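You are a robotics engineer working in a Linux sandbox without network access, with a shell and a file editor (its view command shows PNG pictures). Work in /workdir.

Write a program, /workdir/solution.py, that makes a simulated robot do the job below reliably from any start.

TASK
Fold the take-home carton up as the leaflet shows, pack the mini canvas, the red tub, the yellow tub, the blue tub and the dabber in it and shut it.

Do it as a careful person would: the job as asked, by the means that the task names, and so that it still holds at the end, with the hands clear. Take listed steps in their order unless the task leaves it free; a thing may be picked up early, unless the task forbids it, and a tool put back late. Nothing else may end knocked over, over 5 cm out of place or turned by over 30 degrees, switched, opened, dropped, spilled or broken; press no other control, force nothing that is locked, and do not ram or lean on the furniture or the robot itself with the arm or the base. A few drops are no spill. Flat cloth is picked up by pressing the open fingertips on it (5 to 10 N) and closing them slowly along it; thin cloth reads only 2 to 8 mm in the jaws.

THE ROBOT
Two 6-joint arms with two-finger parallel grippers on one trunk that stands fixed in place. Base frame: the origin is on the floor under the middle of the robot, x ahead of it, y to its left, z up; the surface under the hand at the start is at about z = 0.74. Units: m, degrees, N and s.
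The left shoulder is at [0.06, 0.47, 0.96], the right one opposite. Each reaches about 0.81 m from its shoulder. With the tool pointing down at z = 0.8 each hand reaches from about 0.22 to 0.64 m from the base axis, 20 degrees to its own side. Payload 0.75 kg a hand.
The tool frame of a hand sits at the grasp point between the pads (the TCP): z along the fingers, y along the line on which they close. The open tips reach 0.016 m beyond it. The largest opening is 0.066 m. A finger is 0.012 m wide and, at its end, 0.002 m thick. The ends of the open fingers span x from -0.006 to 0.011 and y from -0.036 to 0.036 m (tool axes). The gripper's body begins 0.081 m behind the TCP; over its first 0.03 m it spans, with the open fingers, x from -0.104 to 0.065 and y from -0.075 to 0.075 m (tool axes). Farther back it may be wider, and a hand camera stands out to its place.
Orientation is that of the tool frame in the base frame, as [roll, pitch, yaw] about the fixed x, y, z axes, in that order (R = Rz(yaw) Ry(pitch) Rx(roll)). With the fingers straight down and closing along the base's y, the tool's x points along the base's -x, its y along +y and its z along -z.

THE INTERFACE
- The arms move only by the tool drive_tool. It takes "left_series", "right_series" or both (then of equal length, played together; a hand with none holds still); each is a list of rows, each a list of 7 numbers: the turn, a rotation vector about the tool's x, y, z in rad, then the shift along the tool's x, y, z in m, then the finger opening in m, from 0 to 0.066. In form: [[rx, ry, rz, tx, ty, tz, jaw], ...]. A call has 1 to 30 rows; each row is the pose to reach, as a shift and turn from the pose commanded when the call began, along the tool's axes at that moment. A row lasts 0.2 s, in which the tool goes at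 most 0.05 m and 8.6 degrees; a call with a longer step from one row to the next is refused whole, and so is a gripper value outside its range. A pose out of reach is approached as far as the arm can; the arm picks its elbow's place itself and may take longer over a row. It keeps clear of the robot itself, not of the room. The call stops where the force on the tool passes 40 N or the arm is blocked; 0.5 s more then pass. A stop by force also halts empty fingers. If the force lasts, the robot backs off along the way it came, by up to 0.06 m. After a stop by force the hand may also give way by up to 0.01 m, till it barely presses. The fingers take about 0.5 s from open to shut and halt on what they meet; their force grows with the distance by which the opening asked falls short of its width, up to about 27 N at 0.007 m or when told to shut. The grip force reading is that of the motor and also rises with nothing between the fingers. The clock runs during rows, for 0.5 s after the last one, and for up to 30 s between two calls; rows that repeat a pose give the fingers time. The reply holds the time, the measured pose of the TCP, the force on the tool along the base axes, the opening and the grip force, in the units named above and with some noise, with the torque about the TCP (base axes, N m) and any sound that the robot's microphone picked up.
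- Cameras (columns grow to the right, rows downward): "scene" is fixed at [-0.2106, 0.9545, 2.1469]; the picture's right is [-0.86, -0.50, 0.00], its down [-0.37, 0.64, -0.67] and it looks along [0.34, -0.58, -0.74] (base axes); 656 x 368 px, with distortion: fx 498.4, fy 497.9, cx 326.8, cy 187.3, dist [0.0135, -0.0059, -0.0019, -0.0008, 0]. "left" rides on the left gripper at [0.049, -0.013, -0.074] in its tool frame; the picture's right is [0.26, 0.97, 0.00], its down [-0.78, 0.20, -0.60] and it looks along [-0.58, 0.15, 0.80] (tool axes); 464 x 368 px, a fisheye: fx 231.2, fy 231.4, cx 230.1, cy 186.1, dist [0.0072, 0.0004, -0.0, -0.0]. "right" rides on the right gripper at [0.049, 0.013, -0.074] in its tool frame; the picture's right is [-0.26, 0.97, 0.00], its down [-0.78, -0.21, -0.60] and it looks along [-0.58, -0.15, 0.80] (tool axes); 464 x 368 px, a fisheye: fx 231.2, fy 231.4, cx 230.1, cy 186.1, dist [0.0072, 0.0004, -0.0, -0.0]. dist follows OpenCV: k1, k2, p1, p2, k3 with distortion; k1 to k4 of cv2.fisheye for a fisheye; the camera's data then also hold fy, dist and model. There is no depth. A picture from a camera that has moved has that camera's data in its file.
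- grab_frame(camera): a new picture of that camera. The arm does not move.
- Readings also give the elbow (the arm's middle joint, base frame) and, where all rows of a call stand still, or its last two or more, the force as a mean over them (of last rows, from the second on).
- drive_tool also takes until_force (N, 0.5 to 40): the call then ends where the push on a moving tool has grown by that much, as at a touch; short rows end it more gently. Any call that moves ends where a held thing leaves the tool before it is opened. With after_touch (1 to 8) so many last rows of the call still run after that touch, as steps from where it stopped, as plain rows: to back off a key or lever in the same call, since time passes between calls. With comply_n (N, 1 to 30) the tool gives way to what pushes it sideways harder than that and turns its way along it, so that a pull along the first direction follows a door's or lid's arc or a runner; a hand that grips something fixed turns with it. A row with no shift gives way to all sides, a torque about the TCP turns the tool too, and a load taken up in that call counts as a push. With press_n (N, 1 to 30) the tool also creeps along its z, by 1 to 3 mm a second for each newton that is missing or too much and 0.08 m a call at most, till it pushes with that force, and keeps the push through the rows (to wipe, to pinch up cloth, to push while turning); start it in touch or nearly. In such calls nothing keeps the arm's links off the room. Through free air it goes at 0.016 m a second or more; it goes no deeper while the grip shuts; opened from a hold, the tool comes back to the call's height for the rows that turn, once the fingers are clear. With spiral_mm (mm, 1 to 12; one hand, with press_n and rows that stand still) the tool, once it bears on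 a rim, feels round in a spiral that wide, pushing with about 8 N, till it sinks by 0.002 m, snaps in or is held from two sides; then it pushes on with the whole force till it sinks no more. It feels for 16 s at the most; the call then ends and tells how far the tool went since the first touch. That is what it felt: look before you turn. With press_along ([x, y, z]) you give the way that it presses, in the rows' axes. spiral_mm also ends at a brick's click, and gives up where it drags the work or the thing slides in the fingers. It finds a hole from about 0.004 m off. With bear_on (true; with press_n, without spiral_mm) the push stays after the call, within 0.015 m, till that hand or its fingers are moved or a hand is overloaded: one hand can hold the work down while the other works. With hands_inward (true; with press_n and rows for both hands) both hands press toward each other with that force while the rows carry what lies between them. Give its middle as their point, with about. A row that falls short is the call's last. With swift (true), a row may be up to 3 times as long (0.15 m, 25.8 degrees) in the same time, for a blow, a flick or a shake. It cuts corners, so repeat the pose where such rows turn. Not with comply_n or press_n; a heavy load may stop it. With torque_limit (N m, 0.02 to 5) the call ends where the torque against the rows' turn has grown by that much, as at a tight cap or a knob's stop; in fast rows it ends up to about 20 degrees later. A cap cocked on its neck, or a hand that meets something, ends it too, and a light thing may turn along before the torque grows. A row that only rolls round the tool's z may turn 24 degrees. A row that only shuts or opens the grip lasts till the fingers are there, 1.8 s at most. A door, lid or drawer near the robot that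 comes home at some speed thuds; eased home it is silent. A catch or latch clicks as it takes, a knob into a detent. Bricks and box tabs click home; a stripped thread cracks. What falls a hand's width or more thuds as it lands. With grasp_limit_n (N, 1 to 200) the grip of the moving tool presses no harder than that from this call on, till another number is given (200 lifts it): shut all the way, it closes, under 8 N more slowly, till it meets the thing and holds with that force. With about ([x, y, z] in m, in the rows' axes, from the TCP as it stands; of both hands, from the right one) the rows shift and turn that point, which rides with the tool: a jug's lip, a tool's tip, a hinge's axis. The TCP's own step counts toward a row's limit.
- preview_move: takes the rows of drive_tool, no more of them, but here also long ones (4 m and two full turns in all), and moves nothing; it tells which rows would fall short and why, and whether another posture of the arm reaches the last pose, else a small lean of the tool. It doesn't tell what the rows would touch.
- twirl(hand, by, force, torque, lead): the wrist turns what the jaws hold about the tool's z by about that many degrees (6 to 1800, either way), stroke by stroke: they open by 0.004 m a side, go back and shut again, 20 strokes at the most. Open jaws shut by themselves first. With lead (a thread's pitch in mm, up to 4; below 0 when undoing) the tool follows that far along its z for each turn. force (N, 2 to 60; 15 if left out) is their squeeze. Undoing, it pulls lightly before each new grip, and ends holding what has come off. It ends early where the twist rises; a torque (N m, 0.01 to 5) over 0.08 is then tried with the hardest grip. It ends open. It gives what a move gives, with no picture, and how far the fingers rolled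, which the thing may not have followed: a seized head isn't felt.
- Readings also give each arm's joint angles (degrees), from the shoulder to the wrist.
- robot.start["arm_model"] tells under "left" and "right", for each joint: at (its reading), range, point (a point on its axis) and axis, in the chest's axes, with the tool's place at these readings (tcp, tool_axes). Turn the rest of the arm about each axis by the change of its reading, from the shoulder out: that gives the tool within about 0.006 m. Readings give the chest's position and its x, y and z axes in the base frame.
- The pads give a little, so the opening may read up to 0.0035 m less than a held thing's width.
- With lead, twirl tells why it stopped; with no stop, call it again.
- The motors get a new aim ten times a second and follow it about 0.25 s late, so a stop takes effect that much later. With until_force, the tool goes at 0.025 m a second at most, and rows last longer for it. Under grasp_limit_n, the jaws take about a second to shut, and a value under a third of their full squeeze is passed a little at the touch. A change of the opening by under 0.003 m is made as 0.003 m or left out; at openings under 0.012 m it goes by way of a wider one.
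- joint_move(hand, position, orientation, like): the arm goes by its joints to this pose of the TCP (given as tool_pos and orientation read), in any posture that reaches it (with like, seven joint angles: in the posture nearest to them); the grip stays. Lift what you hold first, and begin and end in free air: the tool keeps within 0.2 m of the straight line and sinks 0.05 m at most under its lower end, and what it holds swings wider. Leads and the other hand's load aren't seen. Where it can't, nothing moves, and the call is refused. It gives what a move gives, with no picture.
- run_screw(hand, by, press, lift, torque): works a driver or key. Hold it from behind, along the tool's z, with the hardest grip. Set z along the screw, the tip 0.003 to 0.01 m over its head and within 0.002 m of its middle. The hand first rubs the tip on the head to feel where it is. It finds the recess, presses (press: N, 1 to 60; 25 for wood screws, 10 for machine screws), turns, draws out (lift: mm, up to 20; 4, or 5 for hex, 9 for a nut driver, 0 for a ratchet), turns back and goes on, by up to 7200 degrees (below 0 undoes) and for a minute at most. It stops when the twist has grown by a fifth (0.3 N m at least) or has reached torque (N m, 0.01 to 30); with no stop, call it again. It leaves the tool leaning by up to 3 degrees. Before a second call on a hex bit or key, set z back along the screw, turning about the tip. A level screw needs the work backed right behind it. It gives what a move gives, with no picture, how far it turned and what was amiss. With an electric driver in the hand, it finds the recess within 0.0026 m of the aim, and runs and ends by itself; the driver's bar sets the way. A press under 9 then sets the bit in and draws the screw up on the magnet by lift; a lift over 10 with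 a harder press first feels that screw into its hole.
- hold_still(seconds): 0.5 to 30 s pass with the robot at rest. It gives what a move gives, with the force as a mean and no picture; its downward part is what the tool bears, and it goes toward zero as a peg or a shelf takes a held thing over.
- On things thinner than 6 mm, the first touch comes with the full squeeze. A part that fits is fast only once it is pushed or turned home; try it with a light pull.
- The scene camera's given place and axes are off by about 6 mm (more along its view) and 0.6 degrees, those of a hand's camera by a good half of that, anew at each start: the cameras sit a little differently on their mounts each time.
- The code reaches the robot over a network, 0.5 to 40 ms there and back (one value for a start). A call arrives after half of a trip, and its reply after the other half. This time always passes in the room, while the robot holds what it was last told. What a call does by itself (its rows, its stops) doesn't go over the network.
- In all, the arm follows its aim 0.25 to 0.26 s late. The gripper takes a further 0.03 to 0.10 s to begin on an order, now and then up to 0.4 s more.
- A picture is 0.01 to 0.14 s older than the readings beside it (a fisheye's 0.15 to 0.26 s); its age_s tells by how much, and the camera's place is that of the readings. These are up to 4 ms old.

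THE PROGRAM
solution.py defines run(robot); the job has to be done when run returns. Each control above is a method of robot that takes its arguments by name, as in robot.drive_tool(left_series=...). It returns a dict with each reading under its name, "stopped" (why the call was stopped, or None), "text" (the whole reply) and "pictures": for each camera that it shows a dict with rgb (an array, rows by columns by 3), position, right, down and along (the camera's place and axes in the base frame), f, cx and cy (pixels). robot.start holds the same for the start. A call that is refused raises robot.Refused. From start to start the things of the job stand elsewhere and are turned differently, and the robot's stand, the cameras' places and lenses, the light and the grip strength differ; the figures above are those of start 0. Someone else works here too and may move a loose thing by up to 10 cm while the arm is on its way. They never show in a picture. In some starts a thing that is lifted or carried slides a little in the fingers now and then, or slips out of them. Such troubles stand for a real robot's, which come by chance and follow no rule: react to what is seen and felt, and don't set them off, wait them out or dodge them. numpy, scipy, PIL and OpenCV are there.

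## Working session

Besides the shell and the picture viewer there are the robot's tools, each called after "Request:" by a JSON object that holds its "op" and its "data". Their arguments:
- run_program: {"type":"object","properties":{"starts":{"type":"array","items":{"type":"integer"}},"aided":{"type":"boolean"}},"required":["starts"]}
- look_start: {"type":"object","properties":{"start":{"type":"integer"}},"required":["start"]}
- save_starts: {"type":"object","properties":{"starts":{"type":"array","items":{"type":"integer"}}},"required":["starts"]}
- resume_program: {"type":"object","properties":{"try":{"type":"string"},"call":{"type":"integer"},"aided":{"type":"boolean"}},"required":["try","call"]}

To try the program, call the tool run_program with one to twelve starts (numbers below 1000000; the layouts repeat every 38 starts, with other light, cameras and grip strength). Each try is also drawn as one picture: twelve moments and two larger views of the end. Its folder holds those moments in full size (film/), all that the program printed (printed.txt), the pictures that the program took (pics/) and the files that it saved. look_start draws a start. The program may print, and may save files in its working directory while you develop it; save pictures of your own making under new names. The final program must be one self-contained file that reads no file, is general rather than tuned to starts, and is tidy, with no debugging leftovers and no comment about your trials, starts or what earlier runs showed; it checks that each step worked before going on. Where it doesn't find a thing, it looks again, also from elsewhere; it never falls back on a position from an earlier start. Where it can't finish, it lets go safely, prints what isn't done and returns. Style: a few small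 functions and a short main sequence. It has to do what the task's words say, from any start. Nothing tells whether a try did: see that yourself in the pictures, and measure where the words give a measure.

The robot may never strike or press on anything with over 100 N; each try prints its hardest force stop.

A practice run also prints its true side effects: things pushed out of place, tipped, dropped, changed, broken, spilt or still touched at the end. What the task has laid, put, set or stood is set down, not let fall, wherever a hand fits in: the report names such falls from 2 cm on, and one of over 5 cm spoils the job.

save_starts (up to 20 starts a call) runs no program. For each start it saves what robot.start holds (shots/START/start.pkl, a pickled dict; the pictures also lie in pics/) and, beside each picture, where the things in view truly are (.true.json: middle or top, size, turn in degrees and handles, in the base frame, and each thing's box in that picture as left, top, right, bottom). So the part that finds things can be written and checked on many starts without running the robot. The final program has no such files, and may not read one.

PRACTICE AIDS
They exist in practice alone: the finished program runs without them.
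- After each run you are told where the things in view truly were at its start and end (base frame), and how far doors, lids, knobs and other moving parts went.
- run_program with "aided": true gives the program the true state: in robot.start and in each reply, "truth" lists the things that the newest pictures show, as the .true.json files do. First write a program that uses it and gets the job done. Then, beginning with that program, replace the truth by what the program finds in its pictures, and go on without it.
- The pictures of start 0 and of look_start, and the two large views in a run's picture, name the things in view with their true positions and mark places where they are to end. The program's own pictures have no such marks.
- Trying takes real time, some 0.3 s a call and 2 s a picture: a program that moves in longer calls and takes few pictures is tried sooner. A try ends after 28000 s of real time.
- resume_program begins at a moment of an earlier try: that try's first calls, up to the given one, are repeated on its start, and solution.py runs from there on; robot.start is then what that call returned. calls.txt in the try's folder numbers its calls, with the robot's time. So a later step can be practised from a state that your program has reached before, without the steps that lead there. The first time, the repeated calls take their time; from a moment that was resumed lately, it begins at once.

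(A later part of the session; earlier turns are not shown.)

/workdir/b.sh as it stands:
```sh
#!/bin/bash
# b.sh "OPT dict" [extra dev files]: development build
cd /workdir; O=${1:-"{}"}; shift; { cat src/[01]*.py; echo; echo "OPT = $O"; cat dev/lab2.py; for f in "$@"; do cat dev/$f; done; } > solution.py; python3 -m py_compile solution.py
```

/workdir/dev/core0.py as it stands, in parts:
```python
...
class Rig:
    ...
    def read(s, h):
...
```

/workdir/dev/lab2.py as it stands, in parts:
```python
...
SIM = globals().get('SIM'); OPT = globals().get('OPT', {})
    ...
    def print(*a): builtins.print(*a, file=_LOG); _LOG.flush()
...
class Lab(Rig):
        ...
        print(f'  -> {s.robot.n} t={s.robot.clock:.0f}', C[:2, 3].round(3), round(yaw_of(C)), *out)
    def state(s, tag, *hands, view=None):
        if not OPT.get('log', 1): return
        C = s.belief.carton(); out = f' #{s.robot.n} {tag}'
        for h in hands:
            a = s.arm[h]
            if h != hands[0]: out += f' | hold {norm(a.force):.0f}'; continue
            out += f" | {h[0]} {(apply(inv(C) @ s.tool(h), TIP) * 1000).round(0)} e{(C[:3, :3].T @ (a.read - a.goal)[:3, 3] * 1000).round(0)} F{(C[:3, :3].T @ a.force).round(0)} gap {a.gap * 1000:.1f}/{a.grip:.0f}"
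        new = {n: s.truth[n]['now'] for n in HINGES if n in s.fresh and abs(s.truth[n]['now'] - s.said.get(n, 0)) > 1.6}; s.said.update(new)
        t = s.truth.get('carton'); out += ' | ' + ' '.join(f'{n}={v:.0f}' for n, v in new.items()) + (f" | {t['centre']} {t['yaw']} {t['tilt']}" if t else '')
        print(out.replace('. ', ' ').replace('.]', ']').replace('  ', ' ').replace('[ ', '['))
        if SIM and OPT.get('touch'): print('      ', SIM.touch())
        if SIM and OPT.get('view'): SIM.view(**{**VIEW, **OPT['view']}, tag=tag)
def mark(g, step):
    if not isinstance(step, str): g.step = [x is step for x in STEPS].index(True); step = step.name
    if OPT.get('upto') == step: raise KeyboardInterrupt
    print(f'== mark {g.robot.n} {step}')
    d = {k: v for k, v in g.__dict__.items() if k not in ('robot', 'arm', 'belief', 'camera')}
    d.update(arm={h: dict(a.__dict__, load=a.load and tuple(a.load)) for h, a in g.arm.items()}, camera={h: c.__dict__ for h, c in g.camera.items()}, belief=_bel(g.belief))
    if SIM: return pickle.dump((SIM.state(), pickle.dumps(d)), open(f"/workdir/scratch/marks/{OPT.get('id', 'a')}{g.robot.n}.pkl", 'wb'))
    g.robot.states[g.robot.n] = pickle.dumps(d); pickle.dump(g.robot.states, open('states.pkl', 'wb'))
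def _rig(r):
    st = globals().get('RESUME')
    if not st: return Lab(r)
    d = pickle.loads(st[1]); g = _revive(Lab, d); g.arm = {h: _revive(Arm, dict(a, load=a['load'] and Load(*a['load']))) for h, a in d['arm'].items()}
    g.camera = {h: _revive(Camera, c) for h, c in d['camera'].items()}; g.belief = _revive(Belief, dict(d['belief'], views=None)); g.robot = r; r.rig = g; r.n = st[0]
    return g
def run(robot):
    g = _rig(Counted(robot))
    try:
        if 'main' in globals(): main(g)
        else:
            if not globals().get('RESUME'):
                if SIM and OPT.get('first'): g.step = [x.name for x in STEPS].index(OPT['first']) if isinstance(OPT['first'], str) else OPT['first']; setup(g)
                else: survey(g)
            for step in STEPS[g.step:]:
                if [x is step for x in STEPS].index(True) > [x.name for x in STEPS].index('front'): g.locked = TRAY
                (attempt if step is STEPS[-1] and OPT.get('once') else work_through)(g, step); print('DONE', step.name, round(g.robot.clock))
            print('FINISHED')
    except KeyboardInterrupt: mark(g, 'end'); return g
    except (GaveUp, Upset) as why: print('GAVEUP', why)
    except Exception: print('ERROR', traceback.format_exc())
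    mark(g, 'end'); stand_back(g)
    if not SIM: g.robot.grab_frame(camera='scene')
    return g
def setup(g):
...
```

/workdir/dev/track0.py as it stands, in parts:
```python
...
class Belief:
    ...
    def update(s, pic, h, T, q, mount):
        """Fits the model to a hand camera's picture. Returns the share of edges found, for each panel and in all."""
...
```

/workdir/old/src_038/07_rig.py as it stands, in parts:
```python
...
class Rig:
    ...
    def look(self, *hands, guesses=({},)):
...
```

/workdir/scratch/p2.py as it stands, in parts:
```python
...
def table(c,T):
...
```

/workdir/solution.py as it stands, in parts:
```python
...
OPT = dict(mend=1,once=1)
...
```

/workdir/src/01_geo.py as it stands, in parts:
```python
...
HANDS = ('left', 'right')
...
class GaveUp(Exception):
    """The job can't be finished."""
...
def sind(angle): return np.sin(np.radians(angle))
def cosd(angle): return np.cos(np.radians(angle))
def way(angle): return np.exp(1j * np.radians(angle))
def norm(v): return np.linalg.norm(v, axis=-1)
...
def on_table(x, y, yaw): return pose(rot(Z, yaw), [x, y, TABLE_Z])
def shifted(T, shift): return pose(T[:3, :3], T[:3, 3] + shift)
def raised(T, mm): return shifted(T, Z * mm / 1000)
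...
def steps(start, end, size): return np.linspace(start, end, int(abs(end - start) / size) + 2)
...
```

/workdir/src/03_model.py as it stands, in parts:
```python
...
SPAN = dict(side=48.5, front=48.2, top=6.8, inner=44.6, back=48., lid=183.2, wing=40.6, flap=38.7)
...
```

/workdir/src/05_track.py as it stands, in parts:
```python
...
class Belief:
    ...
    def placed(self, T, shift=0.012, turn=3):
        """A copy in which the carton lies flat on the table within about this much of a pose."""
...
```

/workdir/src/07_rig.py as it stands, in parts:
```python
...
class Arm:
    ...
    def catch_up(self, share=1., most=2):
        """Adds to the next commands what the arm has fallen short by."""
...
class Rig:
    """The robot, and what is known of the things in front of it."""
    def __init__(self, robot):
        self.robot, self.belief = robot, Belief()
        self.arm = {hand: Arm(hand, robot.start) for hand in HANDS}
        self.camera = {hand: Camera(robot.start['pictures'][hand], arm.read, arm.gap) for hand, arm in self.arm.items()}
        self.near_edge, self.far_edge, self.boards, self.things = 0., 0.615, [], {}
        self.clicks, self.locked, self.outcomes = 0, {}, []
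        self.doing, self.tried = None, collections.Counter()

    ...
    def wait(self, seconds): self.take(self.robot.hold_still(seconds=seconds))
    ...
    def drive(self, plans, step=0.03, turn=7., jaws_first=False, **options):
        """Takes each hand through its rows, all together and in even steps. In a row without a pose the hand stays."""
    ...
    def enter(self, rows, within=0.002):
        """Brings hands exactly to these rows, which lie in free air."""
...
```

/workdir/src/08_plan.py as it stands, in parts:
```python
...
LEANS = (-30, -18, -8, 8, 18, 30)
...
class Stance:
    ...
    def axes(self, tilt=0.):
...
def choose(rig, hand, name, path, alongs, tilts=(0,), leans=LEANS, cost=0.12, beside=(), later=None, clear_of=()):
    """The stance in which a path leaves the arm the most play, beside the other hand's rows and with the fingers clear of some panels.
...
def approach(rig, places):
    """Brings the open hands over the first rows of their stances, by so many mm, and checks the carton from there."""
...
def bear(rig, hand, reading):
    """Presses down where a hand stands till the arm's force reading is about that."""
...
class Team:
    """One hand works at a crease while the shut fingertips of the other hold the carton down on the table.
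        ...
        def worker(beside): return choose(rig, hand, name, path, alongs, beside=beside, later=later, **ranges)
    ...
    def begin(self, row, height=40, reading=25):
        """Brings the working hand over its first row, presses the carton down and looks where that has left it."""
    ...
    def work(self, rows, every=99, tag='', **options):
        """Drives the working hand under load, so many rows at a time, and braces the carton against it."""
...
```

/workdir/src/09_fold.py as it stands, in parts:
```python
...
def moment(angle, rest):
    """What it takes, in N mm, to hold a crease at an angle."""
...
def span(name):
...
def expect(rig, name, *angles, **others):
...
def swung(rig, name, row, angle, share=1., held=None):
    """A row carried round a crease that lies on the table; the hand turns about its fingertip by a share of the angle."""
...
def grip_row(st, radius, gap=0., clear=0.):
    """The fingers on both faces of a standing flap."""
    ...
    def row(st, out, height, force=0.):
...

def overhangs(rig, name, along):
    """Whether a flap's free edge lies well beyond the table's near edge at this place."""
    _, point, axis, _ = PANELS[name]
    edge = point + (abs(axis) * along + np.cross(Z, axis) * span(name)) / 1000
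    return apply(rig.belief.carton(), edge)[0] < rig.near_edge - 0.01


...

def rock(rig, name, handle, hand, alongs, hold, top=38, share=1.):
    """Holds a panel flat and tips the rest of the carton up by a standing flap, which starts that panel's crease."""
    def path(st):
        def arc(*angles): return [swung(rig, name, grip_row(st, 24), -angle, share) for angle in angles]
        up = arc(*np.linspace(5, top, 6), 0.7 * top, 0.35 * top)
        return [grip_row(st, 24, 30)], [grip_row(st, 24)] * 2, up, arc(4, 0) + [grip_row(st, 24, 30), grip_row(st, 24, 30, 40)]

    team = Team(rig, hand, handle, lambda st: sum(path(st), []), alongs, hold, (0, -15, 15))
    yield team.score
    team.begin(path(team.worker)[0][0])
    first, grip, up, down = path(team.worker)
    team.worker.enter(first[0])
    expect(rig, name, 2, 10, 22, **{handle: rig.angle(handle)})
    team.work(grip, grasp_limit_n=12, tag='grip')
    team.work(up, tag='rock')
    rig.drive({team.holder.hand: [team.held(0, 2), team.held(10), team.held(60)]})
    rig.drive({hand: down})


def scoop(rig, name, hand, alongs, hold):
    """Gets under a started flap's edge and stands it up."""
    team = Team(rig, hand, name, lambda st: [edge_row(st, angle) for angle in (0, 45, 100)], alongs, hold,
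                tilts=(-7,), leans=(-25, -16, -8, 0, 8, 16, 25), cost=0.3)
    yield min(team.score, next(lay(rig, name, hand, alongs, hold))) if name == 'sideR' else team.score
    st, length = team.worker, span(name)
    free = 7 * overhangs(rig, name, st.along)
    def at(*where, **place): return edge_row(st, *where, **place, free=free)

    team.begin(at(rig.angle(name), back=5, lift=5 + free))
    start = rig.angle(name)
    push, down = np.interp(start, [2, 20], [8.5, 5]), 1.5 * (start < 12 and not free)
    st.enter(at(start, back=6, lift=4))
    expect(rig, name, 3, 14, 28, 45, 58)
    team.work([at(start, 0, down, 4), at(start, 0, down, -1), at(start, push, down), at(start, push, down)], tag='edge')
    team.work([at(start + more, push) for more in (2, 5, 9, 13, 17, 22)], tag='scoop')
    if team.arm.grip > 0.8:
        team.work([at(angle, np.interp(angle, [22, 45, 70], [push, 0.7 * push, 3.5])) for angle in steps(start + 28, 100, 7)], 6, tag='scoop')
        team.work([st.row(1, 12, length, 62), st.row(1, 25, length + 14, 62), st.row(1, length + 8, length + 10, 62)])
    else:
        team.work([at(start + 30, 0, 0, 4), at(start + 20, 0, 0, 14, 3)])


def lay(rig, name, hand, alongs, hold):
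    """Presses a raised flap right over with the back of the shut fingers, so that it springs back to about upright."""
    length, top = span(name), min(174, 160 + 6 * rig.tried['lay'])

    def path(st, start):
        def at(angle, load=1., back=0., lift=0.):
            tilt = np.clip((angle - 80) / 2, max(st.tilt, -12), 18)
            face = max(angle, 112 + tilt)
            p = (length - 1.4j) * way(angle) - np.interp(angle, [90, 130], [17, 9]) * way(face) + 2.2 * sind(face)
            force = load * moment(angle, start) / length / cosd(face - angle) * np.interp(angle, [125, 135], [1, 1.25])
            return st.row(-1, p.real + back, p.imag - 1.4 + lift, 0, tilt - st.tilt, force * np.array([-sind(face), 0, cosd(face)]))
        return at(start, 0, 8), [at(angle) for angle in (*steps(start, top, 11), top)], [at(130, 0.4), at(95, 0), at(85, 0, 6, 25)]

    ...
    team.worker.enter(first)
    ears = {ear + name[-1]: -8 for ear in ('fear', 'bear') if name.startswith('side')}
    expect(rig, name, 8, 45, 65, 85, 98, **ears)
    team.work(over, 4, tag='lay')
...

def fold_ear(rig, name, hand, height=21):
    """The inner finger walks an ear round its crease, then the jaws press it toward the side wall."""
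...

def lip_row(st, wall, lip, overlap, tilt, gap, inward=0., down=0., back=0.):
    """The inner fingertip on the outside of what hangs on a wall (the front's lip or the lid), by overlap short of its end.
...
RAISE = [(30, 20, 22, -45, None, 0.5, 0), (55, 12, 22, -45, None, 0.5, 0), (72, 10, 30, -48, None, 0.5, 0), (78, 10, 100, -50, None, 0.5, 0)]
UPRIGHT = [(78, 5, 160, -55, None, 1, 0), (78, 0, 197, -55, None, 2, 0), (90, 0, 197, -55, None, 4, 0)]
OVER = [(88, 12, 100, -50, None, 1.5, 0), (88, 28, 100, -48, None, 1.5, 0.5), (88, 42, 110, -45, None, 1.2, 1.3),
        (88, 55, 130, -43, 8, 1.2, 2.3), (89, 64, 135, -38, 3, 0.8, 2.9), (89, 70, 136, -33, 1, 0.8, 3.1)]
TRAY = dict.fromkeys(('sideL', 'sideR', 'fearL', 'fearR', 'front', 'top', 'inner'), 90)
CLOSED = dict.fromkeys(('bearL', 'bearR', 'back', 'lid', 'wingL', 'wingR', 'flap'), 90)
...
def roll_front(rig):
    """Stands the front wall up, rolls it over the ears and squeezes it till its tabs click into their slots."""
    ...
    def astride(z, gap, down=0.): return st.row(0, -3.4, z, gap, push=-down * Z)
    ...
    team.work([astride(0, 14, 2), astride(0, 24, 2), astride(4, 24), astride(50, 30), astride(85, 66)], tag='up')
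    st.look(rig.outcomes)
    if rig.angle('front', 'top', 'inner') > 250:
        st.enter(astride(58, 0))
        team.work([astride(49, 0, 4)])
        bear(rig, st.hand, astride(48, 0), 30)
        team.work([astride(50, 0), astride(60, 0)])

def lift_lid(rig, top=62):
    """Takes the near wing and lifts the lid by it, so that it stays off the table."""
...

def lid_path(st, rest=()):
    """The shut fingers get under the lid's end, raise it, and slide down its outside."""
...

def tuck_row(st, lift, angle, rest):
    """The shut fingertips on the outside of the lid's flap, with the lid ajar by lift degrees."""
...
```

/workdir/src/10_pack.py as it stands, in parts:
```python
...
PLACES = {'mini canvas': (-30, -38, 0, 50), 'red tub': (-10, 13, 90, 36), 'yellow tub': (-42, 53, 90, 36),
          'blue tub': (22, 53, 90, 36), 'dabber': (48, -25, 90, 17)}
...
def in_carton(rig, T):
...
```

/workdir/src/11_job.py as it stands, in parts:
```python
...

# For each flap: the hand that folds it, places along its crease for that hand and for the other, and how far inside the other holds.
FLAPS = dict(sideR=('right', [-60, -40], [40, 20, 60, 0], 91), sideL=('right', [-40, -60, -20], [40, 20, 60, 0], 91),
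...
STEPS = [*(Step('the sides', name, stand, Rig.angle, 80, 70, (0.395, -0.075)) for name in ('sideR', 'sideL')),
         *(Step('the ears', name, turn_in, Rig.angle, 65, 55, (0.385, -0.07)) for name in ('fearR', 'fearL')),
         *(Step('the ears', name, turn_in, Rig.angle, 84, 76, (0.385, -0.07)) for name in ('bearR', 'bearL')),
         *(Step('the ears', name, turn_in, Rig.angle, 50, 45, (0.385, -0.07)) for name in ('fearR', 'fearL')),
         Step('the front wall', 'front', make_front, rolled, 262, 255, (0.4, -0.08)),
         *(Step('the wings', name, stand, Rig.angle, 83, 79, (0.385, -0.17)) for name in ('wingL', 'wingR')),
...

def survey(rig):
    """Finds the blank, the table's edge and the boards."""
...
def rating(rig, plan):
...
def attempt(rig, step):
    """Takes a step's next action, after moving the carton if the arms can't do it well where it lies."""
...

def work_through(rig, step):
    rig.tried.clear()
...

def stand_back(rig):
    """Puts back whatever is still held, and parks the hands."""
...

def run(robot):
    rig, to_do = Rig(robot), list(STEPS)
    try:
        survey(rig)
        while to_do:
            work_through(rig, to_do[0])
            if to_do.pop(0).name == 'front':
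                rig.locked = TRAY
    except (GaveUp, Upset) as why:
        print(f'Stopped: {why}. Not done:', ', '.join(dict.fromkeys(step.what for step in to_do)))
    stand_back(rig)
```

```bash
cd /workdir; python3 - <<'PY'
f='src/09_fold.py'
s=open(f).read()
def cut(s,a,b,new): i=s.index(a); j=s.index(b,i) if b else len(s); return s[:i]+new+s[j:]
s=cut(s,"def overhangs(","def rock(",'''def free_edge(rig, name):
    """How far a flap's free edge is from its crease, and at what angle. The front wall's is that of its lip."""
    parts = ('front', 'top', 'inner') if name == 'front' else (name,)
    edge = sum(span(part) * way(rig.angle(*parts[:k + 1])) for k, part in enumerate(parts))
    return abs(edge), np.angle(edge, deg=True)


def edge_row(st, angle, overlap=0., inward=0., up=0., down=0., back=0., lift=0.):
    """The outer finger against a flap's cut edge, with the tip by overlap below it. inward and up push in the flap's axes."""
    edge = (free_edge(st.rig, st.name)[0] - 1.4j) * way(max(0, angle))
    push = (-inward + 1j * up) * way(angle) - 1j * down
    x = edge.real + back + overlap * np.tan(np.radians(max(-12, angle - 90)))
    return st.row(1, x, edge.imag - 1.4 - overlap + lift, 62, push=np.array([push.real, 0, push.imag]))


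def start_flap(rig, name, hand, alongs, hold):
    """Lifts a flat flap by the friction of a fingertip on its cut edge, so that it stays a little off the table."""
    team = Team(rig, hand, name, lambda st: [edge_row(st, angle) for angle in (0, 22, 45)], alongs, hold, tilts=(-7,), leans=(-16, -8, 0, 8, 16), cost=0.5)
    yield team.score
    st, length, push = team.worker, free_edge(rig, name)[0], PUSH
    team.begin(edge_row(st, 0, back=5, lift=5), reading=27)
    st.enter(edge_row(st, 0, back=6, lift=5))
    st.look()
    st.enter(edge_row(st, 0, back=5, lift=4))
    expect(rig, name, 2, 10, 20)
    team.work([edge_row(st, 0, 0, inward, 0, down, back) for inward, down, back in ((0, 1.5, 4), (0, 2.5, -1), (6, 3, 0), (push, 3, 0), (push, 3, 0))], tag='edge')
    push += np.clip(push - 1.8 * team.arm.grip, -1, 2)
    team.work([edge_row(st, angle, 0, push, moment(angle, 0) / length) for angle in (1, 4, 9, 16, 24, 33, 42, 44, 44)], tag='up')
    team.work([edge_row(st, 25, 0, 0.7 * push), edge_row(st, 18, back=4), edge_row(st, 18, back=14)])


PUSH = 10 #dev


''')
s=cut(s,"def scoop(","def lay(",'''def scoop(rig, name, hand, alongs, hold):
    """Gets under a started flap's edge and stands it up."""
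    team = Team(rig, hand, name, lambda st: [edge_row(st, angle, angle / 8) for angle in (0, 45, 98)], alongs, hold,
                tilts=(-7,), leans=(-25, -16, -8, 0, 8, 16, 25), cost=0.3)
    yield min(team.score, next(lay(rig, name, hand, alongs, hold))) if name == 'sideR' else team.score
    st, (length, start) = team.worker, free_edge(rig, name)
    under = np.clip(length * sind(start) - 1, 0, 13)

    def at(angle, load=1., more=0., **place):
        inward = np.interp(angle, [25, 45, 70, 90], [7, 5, 2, 0]) * (48 / length) ** 0.5 + more
        return edge_row(st, angle, np.interp(angle, [52, 85], [under, 13]), load * inward, load * moment(angle, start) / length, **place)

    team.begin(at(start, 0, back=5, lift=5))
    st.enter(at(start, 0, back=6, lift=3))
    expect(rig, name, start, 14, 28, 45, 58)
    team.work([at(start, 0, back=4), at(start, 0, back=-1), at(start), at(start + 2), at(start + 6)], tag='edge')
    more = 0.
    for angles in np.array_split(steps(start + 11, max(start + 20, 56), 6), 2):
        more = np.clip(more + 0.6 * (norm(team.arm.push) - 1.8 * team.arm.grip), -1, 4)
        team.work([at(angle, more=more) for angle in angles], tag='scoop')
    team.work([at(angle) for angle in (*steps(angles[-1] + 7, 98, 8), 98)], 4, tag='scoop')
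    rig.wait(1.5)
    team.work([st.row(1, 12, length - 6, 62), st.row(1, length / 2, length + 14, 62), st.row(1, length + 8, length + 10, 62)])


''')
s=s.replace("    length, top = span(name), min(174, 160 + 6 * rig.tried['lay'])\n","    length, top = span(name), min(150, 141 + 3 * rig.tried['lay']) if name.startswith('side') else 172\n")
s=s.replace("    expect(rig, name, 8, 45, 65, 85, 98, **ears)","    expect(rig, name, 8, 45, 65, 82, 98, **ears)").replace("ears = {ear + name[-1]: -8 for","ears = {ear + name[-1]: -4 for")
s=s.replace("def lip_row(",'''def crease_lip(rig):
    """Takes the lip of the half raised front wall by its faces and bends it over, while the wall goes down again."""
    def path(st):
        def at(wall, lip, gap=0., clear=0., tilt=None):
            p = SPAN['front'] * way(wall) + SPAN['top'] * way(wall + lip / 2) + (13 + clear) * way(wall + lip)
            return st.row(0, p.real, p.imag - 1.4, gap, (wall + lip - 90 if tilt is None else tilt) - st.tilt)
        wall, lip, end = rig.angle('front'), rig.angle('top', 'inner'), st.tilt + 76
        first = max(wall + lip - 90, -22)
        return ([raised_row(at(wall, lip, 56, tilt=first), 45), at(wall, lip, 56, tilt=first)], [at(wall + 8, first + 82 - wall)] * 2,
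                [at(*angles) for angles in np.linspace((wall + 8, first + 82 - wall), (14, end), 8)], [at(36, 0.55 * end, *off) for off in ((0, 0), (44, 0), (44, 42))])

    st = max((choose(rig, hand, 'front', lambda st: sum(path(st), []), [0], (48, 38, 28), (0, -8, 8, -18, 18)) for hand in HANDS), key=lambda st: st.score)
    yield st.score
    approach(rig, {st: (path(st)[0][0], 10)})
    (over, first), grip, bend, off = path(st)
    st.enter(over)
    st.enter(first)
    rig.outcomes = [dict(front=front, top=lip, inner=lip) for front, lip in ((40, 30), (30, 18), (40, 2))]
    rig.drive({st.hand: grip}, grasp_limit_n=16)
    rig.state('grip', st.hand) #dev
    rig.drive({st.hand: bend})
    rig.state('bend', st.hand) #dev
    rig.wait(3)
    rig.drive({st.hand: off})


def raised_row(row, mm):
    return raised(row[0], mm), *row[1:]


def lip_row(''',1)
s=s.replace("    st.look(rig.outcomes)\n","    st.look(guesses=rig.outcomes, shift=0.005)\n").replace("bear(rig, st.hand, astride(48, 0), 30)","bear(rig, st.hand, 30)")
s=cut(s,"def lift_lid(","def lid_path(",'''def lift_lid(rig, top=48):
    """Takes the lid's flap and lifts the lid by it, so that it stays off the table."""
    def path(st):
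        up = [swung(rig, 'back', grip_row(st, 20), angle, 0.55) for angle in (*np.linspace(4, top, 9), 0.7 * top, 0.4 * top)]
        return [grip_row(st, 20, 30)], [grip_row(st, 20)] * 2, up, [swung(rig, 'back', grip_row(st, 20, 34, clear), 0.4 * top, 0.55) for clear in (0, 0, 50)]

    team = Team(rig, 'left', 'flap', lambda st: sum(path(st), []), [0], ('sideL', [-30, -10], 91))
    yield team.score
    team.begin(path(team.worker)[0][0], reading=18)
    first, grip, up, off = path(team.worker)
    team.worker.enter(first[0])
    rig.outcomes = [dict(back=back, lid=lid, flap=rig.angle('flap')) for back, lid in ((0, 0), (10, -2), (5, 12), (20, 0))]
    team.work(grip, grasp_limit_n=12, tag='grip')
    team.work(up, tag='lid')
    team.work(off)


''')
s=cut(s,"def tuck_row(",None,'''def wing_row(st, back, lid, wing, push=0., clear=0., lead=0.):
    """The back of the shut fingers across the free edge of the lid's wing, on the side where the hand stands."""
    p = SPAN['back'] * way(back) + (138 + 1j * SPAN['wing'] * sind(wing)) * way(back + lid) - lead
    T, jaw, force = st.row(-1, SPAN['wing'] * cosd(wing) - 3.4 + clear, p.imag - 1.4, 14, jaw=0, push=np.array([-push, 0, -0.12 * push]),
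                           y=(96.5 + p.real) * (1 if st.name == 'sideR' else -1))
    return shifted(T, 0.012 * T[:3, 2]), jaw, force


def tuck_wings(rig):
    """Both hands press the wings in from the sides, and bring the lid down by them till they are inside the tray.
    There they spring out against the sides, which is what keeps the lid shut."""
    def path(st):
        back, lid, wing = rig.angle('back'), rig.angle('lid'), min(90, rig.angle('wing' + st.name[-1]))
        start = back, min(lid, 24)
        squeeze = [wing_row(st, back, lid, wing, 0, clear) for clear in (14, 0)] + [wing_row(st, *start, wing + 5, 1.5)]
        squeeze += [wing_row(st, *start, wing + (97 - wing) * t, 6.5 * t) for t in (0.4, 0.7, 1, 1)]
        swing = [wing_row(st, *angles, 97, 6.5, lead=lead) for *angles, lead in (*np.linspace((*start, 0), (90, 30, 3), 6)[1:], *np.linspace((90, 38, 5), (90, 69, 5), 5))]
        return squeeze, swing, [wing_row(st, 90, 69, 97, push, clear, 3) for push, clear in ((3, 2), (0, 8), (0, 28))]

    def stance(hand, side): return choose(rig, hand, side, lambda st: sum(path(st), []), [0], (-29,), (-42, *LEANS, 0, 42), 0.05, later=dict(back=90, lid=69))
    both = max(([stance(hand, side) for hand, side in zip(HANDS, sides)] for sides in itertools.permutations(('sideL', 'sideR'))), key=lambda both: min(st.score for st in both))
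    yield min(st.score for st in both)
    approach(rig, {st: (path(st)[0][0], 45) for st in both})
    paths = {st.hand: path(st) for st in both}
    rig.enter({hand: squeeze[0] for hand, (squeeze, _, _) in paths.items()})
    rig.outcomes = [dict(back=88, lid=68, wingL=87, wingR=87)] + [dict(back=back, lid=lid, wingL=wing, wingR=wing) for back, lid, wing in ((75, 62, 70), (52, 35, 52), (50, 12, 52))]
    rig.drive({hand: squeeze[1:] for hand, (squeeze, _, _) in paths.items()})
    rig.state('squeeze', *HANDS, both=1) #dev
    for part in (slice(0, 3), slice(3, 5), slice(5, 7), slice(7, 10)):
        for arm in rig.arm.values():
            arm.catch_up(0.6, 1.5)
        rig.drive({hand: swing[part] for hand, (_, swing, _) in paths.items()})
        rig.state('swing', *HANDS, both=1) #dev
    rig.drive({hand: off for hand, (_, _, off) in paths.items()})
    rig.state('off', *HANDS, both=1) #dev


def shut(rig):
    """The left hand presses the lid home, while the right one keeps its flap clear of the front wall."""
    def on_lid(st, lid, down=0., inward=0., clear=0.): return raised_row(lip_row(st, 90, lid, 62, -28, None, inward, down), clear)

    def on_flap(st, lid, flap, push=0.):
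        p = SPAN['lid'] * way(90 - lid) - 193 + 46.6j + (22 + 3.5j) * way(90 - lid - flap)
        return st.row(1, p.real, p.imag, 0, -48, -push * X)

    front = choose(rig, 'right', 'front', lambda st: [on_flap(st, 68, 60), on_flap(st, 82, 105)], [0], leans=(-18, -8, 0, 8, 18))
    back = choose(rig, 'left', 'back', lambda st: [on_lid(st, 60), on_lid(st, 91)], [0], leans=(0, *LEANS))
    yield min(front.score, back.score)
    approach(rig, {front: (on_flap(front, 68, 60), 20), back: (on_lid(back, rig.angle('back', 'lid') - 90), 40)})
    lid, rest = rig.angle('back', 'lid') - 90, rig.angle('flap')
    rig.enter({'left': on_lid(back, lid, clear=10), 'right': on_flap(front, min(lid, 76), rest - 30)})
    rig.outcomes = [CLOSED, {**CLOSED, 'lid': 77}] + [dict(back=angle, lid=angle, wingL=wing, wingR=wing) for angle, wing in ((75, 85), (52, 52))]
    if lid < 79:
        rig.drive({'left': [on_lid(back, angle, 3) for angle in (lid, max(lid, 71))]})
        rig.arm['left'].catch_up()
        rig.state('over', 'left') #dev
        for angles in ((71, rest - 8, 0), (71, rest, 0), (72, 110, 2)), ((75, 110, 2), (78, 107, 1.5)), ((80, 105, 1.5), (82, 103, 1)):
            rig.drive({'right': [on_flap(front, *at) for at in angles], 'left': [on_lid(back, at[0], 3, at[2]) for at in angles]})
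            rig.state('tuck', 'right', 'left', both=1) #dev
        rig.drive({'right': [raised_row(on_flap(front, 80, 80), 3), raised_row(on_flap(front, 78, 40), 12)]})
    rig.drive({'left': [on_lid(back, 86, 4, 1), on_lid(back, 91, 5, 2), on_lid(back, 91, 7, 3)]})
    rig.state('home', 'left') #dev
    rig.wait(5)
    rig.drive({'left': [on_lid(back, 90, 1), on_lid(back, 90, clear=15)]})
    rig.state('off', 'left') #dev


''')
s=s.replace('''OVER = [(88, 12, 100, -50, None, 1.5, 0), (88, 28, 100, -48, None, 1.5, 0.5), (88, 42, 110, -45, None, 1.2, 1.3),
        (88, 55, 130, -43, 8, 1.2, 2.3), (89, 64, 135, -38, 3, 0.8, 2.9), (89, 70, 136, -33, 1, 0.8, 3.1)]
''','').replace('''UPRIGHT = [(78, 5, 160, -55, None, 1, 0), (78, 0, 197, -55, None, 2, 0), (90, 0, 197, -55, None, 4, 0)]
''','''OVER = [(88, 12, 100, -50, None, 1.5, 0), (89, 26, 100, -48, None, 1.5, 0.5), (90, 38, 100, -45, None, 1.5, 1)]
''')
s=cut(s,"def lid_path(","def wing_row(",'''def lid_path(st):
    """The shut fingers get under the lid's end, raise it, and slide down its outside."""
    wall, lid = st.rig.angle('back'), st.rig.angle('lid')
    behind_flap = 18 + SPAN['flap'] * max(0, cosd(wall + lid + st.rig.angle('flap')))
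    rows = [lip_row(st, wall, lid, 22, -45, None, back=back) for back in (behind_flap, 0)]
    return rows + [lip_row(st, *row) for row in RAISE if row[0] + row[1] > wall + lid + 8] + [lip_row(st, *row) for row in OVER]


def raise_back(rig):
    """Stands the back wall up against its ears, starts the lid's crease, and lets both come back as far as they will."""
    team = Team(rig, 'left', 'back', lid_path, [0], ('sideL', [-30, -10], 91), later=dict(back=90, lid=40), leans=(0, *LEANS))
    yield team.score
    st = team.worker
    team.begin(lid_path(st)[0], 50, 18)
    first, *rows = lid_path(st)
    st.enter(first)
    rig.outcomes = [dict(back=back, lid=lid) for back, lid in ((48, 14), (35, 20), (40, 0), (20, 15), (8, 35), (10, 0))]
    team.work(rows, 3, tag='raise')
    rig.wait(2.5)
    team.work([lip_row(st, *at, -45, None) for at in ((75, 25, 90), (55, 12, 40))] + [st.row(-1, 190, 170, 0, -45), st.row(-1, 190, 240, 0, -35)])


''')
open(f,'w').write(s)

f='src/11_job.py'
s=open(f).read()
s=cut(s,"# For each flap","def survey(",'''# For each flap: the hand that folds it, its place along the crease, places for the other hand, and how far inside that one holds.
FLAPS = dict(sideR=('right', -15, [0, 20, 45, 75], 112), sideL=('right', -15, [0, 20, 45, 75], 112),
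             wingL=('left', 250, [0, -20, -45, -75], 112), wingR=('left', 250, [0, -20, -45, -75], 112),
             flap=('left', 0, [0, -20, 20], 145), front=('right', 0, [0, -20, 20], 140))


def stand(rig, name):
    """The next action toward standing a flap up."""
    hand, along, beside, inside = FLAPS[name]
    angle, height = rig.angle(name), free_edge(rig, name)[0] * sind(free_edge(rig, name)[1])
    if angle > 38:
        apart = np.sign(beside[-1]) * (name != 'flap')
        return lay(rig, name, hand, along - apart * np.array([30, 45, 10]), (name, along + apart * np.array([55, 35, 75]), inside - 20 * abs(apart)))
    scoops_ahead = rig.tried['scoop'] - rig.tried['start_flap']
    action = start_flap if height < (8 if scoops_ahead > 1 else 4 if scoops_ahead > -2 else 2) else scoop
    return action(rig, name, hand, [along], (name, along + np.array(beside), inside))


def turn_in(rig, name):
    return fold_ear(rig, name, 'right' if name.startswith('fear') else 'left')


def make_front(rig, name):
    wall, lip = rig.angle(name), rig.angle('top', 'inner')
    if wall + lip < 36:
        return stand(rig, name)
    return crease_lip(rig) if lip < 42 - 6 * rig.tried['crease_lip'] else roll_front(rig)


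def make_back(rig, name):
    return lift_lid(rig) if rig.angle(name, 'lid') < 5 and rig.tried['lift_lid'] < 2 + rig.tried['raise_back'] else raise_back(rig)


def close_lid(rig, name):
    return shut(rig) if rig.angle('back', name) > 140 and min(rig.angle('wingL'), rig.angle('wingR')) > 72 else tuck_wings(rig)


def rolled(rig, name): return min(258, rig.angle(name, 'top', 'inner')) + 5 * min(1, rig.clicks)
def packed(rig, name): return name in rig.things and in_carton(rig, rig.things[name])
def closed(rig, name): return min(rig.angle('back', name) - 90, rig.angle('back') + 4, rig.angle('flap') + 25)


# A step takes actions till its progress reaches aim, or after some repeats least. It is taken up again if its progress
# falls below keep before its stage is over. home is where the carton best lies for it.
Step = collections.namedtuple('Step', 'what name action progress aim least keep home')
STAGES = [[*(Step('the sides', name, stand, Rig.angle, 75, 69, 60, (0.395, -0.075)) for name in ('sideR', 'sideL')),
           *(Step('the ears', name, turn_in, Rig.angle, 65, 55, 45, (0.385, -0.07)) for name in ('fearR', 'fearL')),
           *(Step('the ears', name, turn_in, Rig.angle, 84, 76, 0, (0.385, -0.07)) for name in ('bearR', 'bearL')),
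           Step('the front wall', 'front', make_front, rolled, 262, 257, 0, (0.4, -0.08))],
          [*(Step('the wings', name, stand, Rig.angle, 36, 32, 25, (0.385, -0.17)) for name in ('wingL', 'wingR')),
           Step('the flap', 'flap', stand, Rig.angle, 90, 82, 70, (0.385, -0.17)),
           *(Step('the back wall', name, turn_in, Rig.angle, 80, 74, 70, (0.385, -0.085)) for name in ('bearR', 'bearL'))],
          [Step('the back wall', 'back', make_back, Rig.angle, 36, 26, 0, (0.385, -0.085))],
          [Step('the ' + name, name, pack, packed, 1, 1, 1, (0.385, -0.085)) for name in PLACES],
          [Step('the lid', 'lid', close_lid, closed, 85, 83, 0, (0.385, -0.15))]]


''')
s=cut(s,"def work_through(","def stand_back(",'''def work_through(rig, stage):
    """Works at the first step of a stage that is not done, or has come undone, till none is left."""
    tried = collections.defaultdict(collections.Counter)
    while True:
        step = next((step for step in stage if step.progress(rig, step.name) < rig.bars.get(step, step.aim)), None)
        rig.bars.update({done: done.keep for done in stage[:stage.index(step) if step else None]})
        if step is None:
            return
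        rig.tried = tried[step]
        if rig.tried['attempts'] >= 20:
            raise GaveUp(f'{step.what} failed time after time')
        rig.tried['attempts'] += 1
        attempt(rig, step)
        rig.bars[step] = np.interp(rig.tried[rig.doing], [1, 3], [step.aim, step.least])


''')
s=cut(s,"def run(",None,'''def run(robot):
    rig = Rig(robot)
    try:
        survey(rig)
        for stage in STAGES:
            work_through(rig, stage)
            rig.locked = TRAY
    except (GaveUp, Upset) as why:
        to_do = (step.what for stage in STAGES for step in stage if rig.bars.get(step) != step.keep)
        print(f'Stopped: {why}. Not done:', ', '.join(dict.fromkeys(to_do)))
    stand_back(rig)
''')
open(f,'w').write(s)
s=open('src/07_rig.py').read().replace("self.doing, self.tried = None, collections.Counter()","self.doing, self.tried, self.bars = None, collections.Counter(), {}"); open('src/07_rig.py','w').write(s)

f='dev/lab2.py'
s=open(f).read()
s=s.replace("def state(s, tag, *hands, view=None):","def state(s, tag, *hands, view=None, both=0):").replace("if h != hands[0]: out","if h != hands[0] and not both: out")
s=s.replace("g.step = [x is step for x in STEPS].index(True); step = step.name","g.step = [any(x is step for x in st) for st in STAGES].index(True); step = step.name")
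s=s.replace("if k not in ('robot', 'arm', 'belief', 'camera')}","if k not in ('robot', 'arm', 'belief', 'camera', 'bars')}\n    d['done'] = [(x.what, x.name) for x, v in g.bars.items() if v == x.keep]")
s=s.replace("g.robot = r; r.rig = g; r.n = st[0]","g.robot = r; r.rig = g; r.n = st[0]\n    g.bars = {x: x.keep for st in STAGES for x in st if (x.what, x.name) in d.get('done', [])}")
s=s.replace("    if OPT.get('upto') == step: raise KeyboardInterrupt\n","    if OPT.get('upto') == step or step != 'end' and g.robot.clock > OPT.get('until', 1e9): raise KeyboardInterrupt\n")
s=cut(s,"                if SIM and OPT.get('first')","            print('FINISHED')",'''                if SIM and OPT.get('first'):
                    g.step = [any(x.name == OPT['first'] for x in st) for st in STAGES].index(True); setup(g)
                    g.bars = {x: -99 for x in itertools.takewhile(lambda x: x.name != OPT['first'], STAGES[g.step])}
                else: survey(g)
            for k, stage in list(enumerate(STAGES))[g.step:]:
                if k: g.locked = TRAY
                if k == 3 and OPT.get('nopack'): continue
                work_through(g, [x for x in stage if g.bars.get(x) != -99]); print('DONE', k, round(g.robot.clock))
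''')
open(f,'w').write(s)
PY
./b.sh "{}"; cat > dev/t_score.py <<'EOF'
def main(g):
    setup(g); real = g.belief
    for name, act in OPT['acts']:
        print('SC', name, act)
        for yaw in OPT.get('yaws', (-20, 0, 20)):
            out = []
            for x, y in OPT['at']:
                g.belief = real.placed(on_table(x, y, yaw)); plan = eval(act); v = rating(g, plan)
                L = plan.gi_frame.f_locals; sts = [L['team'].worker, L['team'].holder] if 'team' in L else L.get('both') or [L[k] for k in ('st', 'front', 'back') if k in L]
                out.append(f"{v:5.1f} " + ','.join(f'{s.hand[0]}{s.along:.0f}/{s.lean}/{s.tilt}' for s in sts))
            print('SC  ', yaw, ' | '.join(f'{o:34s}' for o in out))
EOF
GREP='^SC|Error|ERROR|File' W=200 python3 sim/batch.py t_score "C=(.385,-.085,0),edge=.26" "opts=dict(log=0,at=[(.36,-.08),(.40,-.08),(.44,-.08),(.40,-.16)],acts=[(n,'stand(g,name)') for n in ('sideR','sideL','front','wingL','wingR','flap')])" "fold=dict(sideR=12,sideL=12,front=12,wingL=12,wingR=12,flap=15),opts=dict(log=0,at=[(.36,-.08),(.40,-.08),(.44,-.08),(.40,-.16)],acts=[(n,'stand(g,name)') for n in ('sideR','sideL','front','wingL','wingR','flap')])" | cut -c1-160
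```

```text
--0 opts=dict(log=0,at=[(.36,-.08),(.40,-.08),(.44,-.08),(.40,-.16)],acts=[(n,'stand(g,name)') for n in ('sideR','sideL','front','wingL','wingR','flap')]): t=2 
   SC sideR stand(g,name)
   SC   -20  11.4 r-15/0/-7,l5/-30/15          |  11.2 r-15/0/-7,l5/-30/15          |   5.0 r-15/16/-7,l5/-15/30         |   5.7 r-15/0/-7,l60/-15/30        
   SC   0   9.3 r-15/8/-7,l5/-15/30          |   1.1 r-15/16/-7,l-15/-30/15       | -37.6 r-15/16/-7,l5/-30/15         |   7.9 r-15/0/-7,l60/-30/15        
   SC   20  -2.3 r-15/16/-7,l-15/-30/15       | -38.2 r-15/16/-7,l5/-30/15         | -77.1 r-15/16/-7,l30/-30/0         |   6.3 r-15/0/-7,l60/-30/0         
   SC sideL stand(g,name)
   SC   -20  -4.3 r-15/0/-7,l60/30/-15         |   8.6 r-15/0/-7,l60/30/-15         |   2.6 r-15/0/-7,l60/30/-15         |   0.6 r-15/0/-7,l60/30/-30        
   SC   0  -5.1 r-15/0/-7,l30/30/0           |   8.5 r-15/0/-7,l30/42/0           |   7.0 r-15/0/-7,l60/42/0           |   3.2 r-15/0/-7,l60/30/-15        
   SC   20  -1.6 r-15/0/-7,l-15/42/15         |  10.2 r-15/0/-7,l30/30/15          |   9.7 r-15/0/-7,l30/30/0           |   5.3 r-15/0/-7,l60/42/15         
   SC front stand(g,name)
   SC   -20  11.7 r0/0/-7,l0/30/0              |  13.3 r0/0/-7,l0/30/0              |  12.2 r0/0/-7,l-20/42/0            |   7.5 r0/0/-7,l-20/42/15          
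   SC   0  13.8 r0/0/-7,l0/0/15              |  13.4 r0/0/-7,l0/15/15             |  12.9 r0/0/-7,l0/30/15             |   8.2 r0/0/-7,l-20/30/30          
   SC   20  13.9 r0/0/-7,l0/0/15              |  13.6 r0/0/-7,l0/0/15              |  12.7 r0/0/-7,l0/0/30              |   6.3 r0/0/-7,l0/15/30            
   SC wingL stand(g,name)
   SC   -20   3.6 l250/0/-7,r175/-30/0         |   2.3 l250/0/-7,r175/-42/0         |  -2.5 l250/0/-7,r175/-42/-15       |   9.5 l250/0/-7,r175/-30/0        
   SC   0  -2.8 l250/0/-7,r175/-42/0         |   3.7 l250/0/-7,r175/-30/-15       |   0.4 l250/0/-7,r175/-42/-15       |   9.7 l250/0/-7,r175/-30/0        
   SC   20 -27.0 l250/0/-7,r175/-30/0         |  -8.0 l250/0/-7,r175/-30/-15       |  -0.6 l250/0/-7,r175/-30/-15       |  -8.0 l250/0/-7,r175/-30/0        
   SC wingR stand(g,name)
   SC   -20 -28.4 l250/-16/-7,r175/30/15       | -65.5 l250/-16/-7,r175/42/0        | -108.0 l250/-16/-7,r175/42/0       | -115.5 l250/-16/-7,r205/30/0      
   SC   0   9.6 l250/0/-7,r175/30/0          |   7.7 l250/0/-7,r175/42/0          |   5.6 l250/0/-7,r175/30/15         |   3.1 l250/-16/-7,r230/30/0       
   SC   20   4.5 l250/0/-7,r175/30/0          |   9.8 l250/0/-7,r175/30/0          |  10.7 l250/0/-7,r205/30/15         |   9.9 l250/0/-7,r175/30/0         
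   SC flap stand(g,name)
   SC   -20   8.0 l0/0/-7,r0/-15/30            |   5.2 l0/0/-7,r-20/0/42            |   1.2 l0/-16/-7,r-20/-15/42        |  12.7 l0/0/-7,r0/0/30             
   SC   0  10.4 l0/0/-7,r-20/0/30            |  10.1 l0/0/-7,r-20/-15/30          |   6.6 l0/0/-7,r-20/-30/30          |  13.0 l0/0/-7,r0/-30/15           
   SC   20   6.3 l0/8/-7,r0/0/30              |  10.5 l0/8/-7,r0/-30/15            |  12.9 l0/0/-7,r0/-30/15            |  13.0 l0/0/-7,r0/-42/0            
--1 fold=dict(sideR=12,sideL=12,front=12,wingL=12,wingR=12,flap=15),opts=dict(log=0,at=[(.36,-.08),(.40,-.08),(.44,-.08),(.40,-.16)],acts=[(n,'stand(g,name)') f
   SC sideR stand(g,name)
   SC   -20   3.1 r-15/0/-7,l60/-30/0          |   6.9 r-15/8/-7,l30/-30/15         |   6.8 r-15/16/-7,l30/-30/15        |   3.2 r-15/0/-7,l60/-15/30        
   SC   0   4.5 r-15/8/-7,l30/-15/30         |   4.9 r-15/25/-7,l30/-30/0         |  -4.9 r-15/25/-7,l5/-30/15         |   6.0 r-15/0/-7,l60/-30/15        
   SC   20   0.9 r-15/16/-7,l-15/-30/30       | -35.0 r-15/16/-7,l5/-30/30         | -66.6 r-15/25/-7,l60/-15/15        |   6.3 r-15/0/-7,l60/-30/15        
   SC sideL stand(g,name)
   SC   -20  -4.3 r-15/0/-7,l60/30/0           |   4.1 r-15/0/-7,l30/42/-15         |   2.6 r-15/-8/-7,l60/30/-15        |  -1.2 r-15/0/-7,l60/42/-30        
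   SC   0  -5.1 r-15/0/-7,l60/30/0           |   8.5 r-15/0/-7,l60/30/0           |   6.3 r-15/0/-7,l60/30/0           |   1.8 r-15/0/-7,l60/42/0          
   SC   20  -1.6 r-15/0/-7,l60/30/15          |   9.3 r-15/0/-7,l30/42/15          |   9.2 r-15/0/-7,l60/30/0           |   5.3 r-15/0/-7,l60/42/15         
   SC front stand(g,name)
   SC   -20  12.1 r0/-8/-7,l0/15/15            |  12.6 r0/0/-7,l0/15/15             |  11.6 r0/0/-7,l0/30/15             |   7.5 r0/-8/-7,l-20/42/15         
   SC   0  13.4 r0/0/-7,l0/15/15             |  13.4 r0/0/-7,l0/15/15             |  12.9 r0/0/-7,l0/30/15             |   8.2 r0/0/-7,l-20/30/30          
   SC   20  13.4 r0/0/-7,l0/15/15             |  13.4 r0/0/-7,l0/15/15             |  12.7 r0/0/-7,l0/0/30              |   6.3 r0/0/-7,l0/15/30            
   SC wingL stand(g,name)
   SC   -20   3.5 l250/0/-7,r175/-30/0         |   2.3 l250/0/-7,r175/-42/0         |  -2.5 l250/0/-7,r175/-42/-15       |   8.5 l250/0/-7,r175/-30/0        
   SC   0  -2.9 l250/0/-7,r175/-42/0         |   3.6 l250/8/-7,r175/-30/-15       |   0.4 l250/0/-7,r175/-42/-15       |   9.7 l250/8/-7,r175/-30/0        
   SC   20 -27.1 l250/0/-7,r175/-30/0         |  -8.0 l250/0/-7,r175/-42/-15       |  -0.7 l250/0/-7,r175/-42/-15       |  -8.0 l250/0/-7,r175/-30/0        
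   SC wingR stand(g,name)
   SC   -20 -18.0 l250/-25/-7,r175/30/15       | -58.9 l250/-25/-7,r175/42/0        | -102.5 l250/-25/-7,r175/42/0       | -104.9 l250/-25/-7,r205/30/0      
   SC   0   8.5 l250/0/-7,r175/30/0          |   7.7 l250/0/-7,r175/42/0          |   5.5 l250/-8/-7,r175/30/15        |   6.7 l250/-25/-7,r230/15/30      
   SC   20   4.5 l250/0/-7,r175/30/0          |   8.8 l250/0/-7,r175/30/0          |   9.2 l250/0/-7,r175/30/15         |   7.5 l250/0/-7,r205/42/15        
   SC flap stand(g,name)
   SC   -20   7.6 l0/0/-7,r-20/-15/30          |   5.1 l0/0/-7,r-20/0/42            |   1.3 l0/-16/-7,r-20/-15/42        |  11.5 l0/0/-7,r0/-30/30           
   SC   0   8.5 l0/0/-7,r-20/-30/15          |  10.1 l0/0/-7,r-20/-15/30          |   6.8 l0/0/-7,r-20/-30/30          |  11.2 l0/0/-7,r-20/-30/15         
   SC   20   7.8 l0/8/-7,r0/0/42              |  10.8 l0/8/-7,r0/-42/15            |  10.4 l0/0/-7,r-20/-30/15          |   7.7 l0/0/-7,r0/0/42             
```

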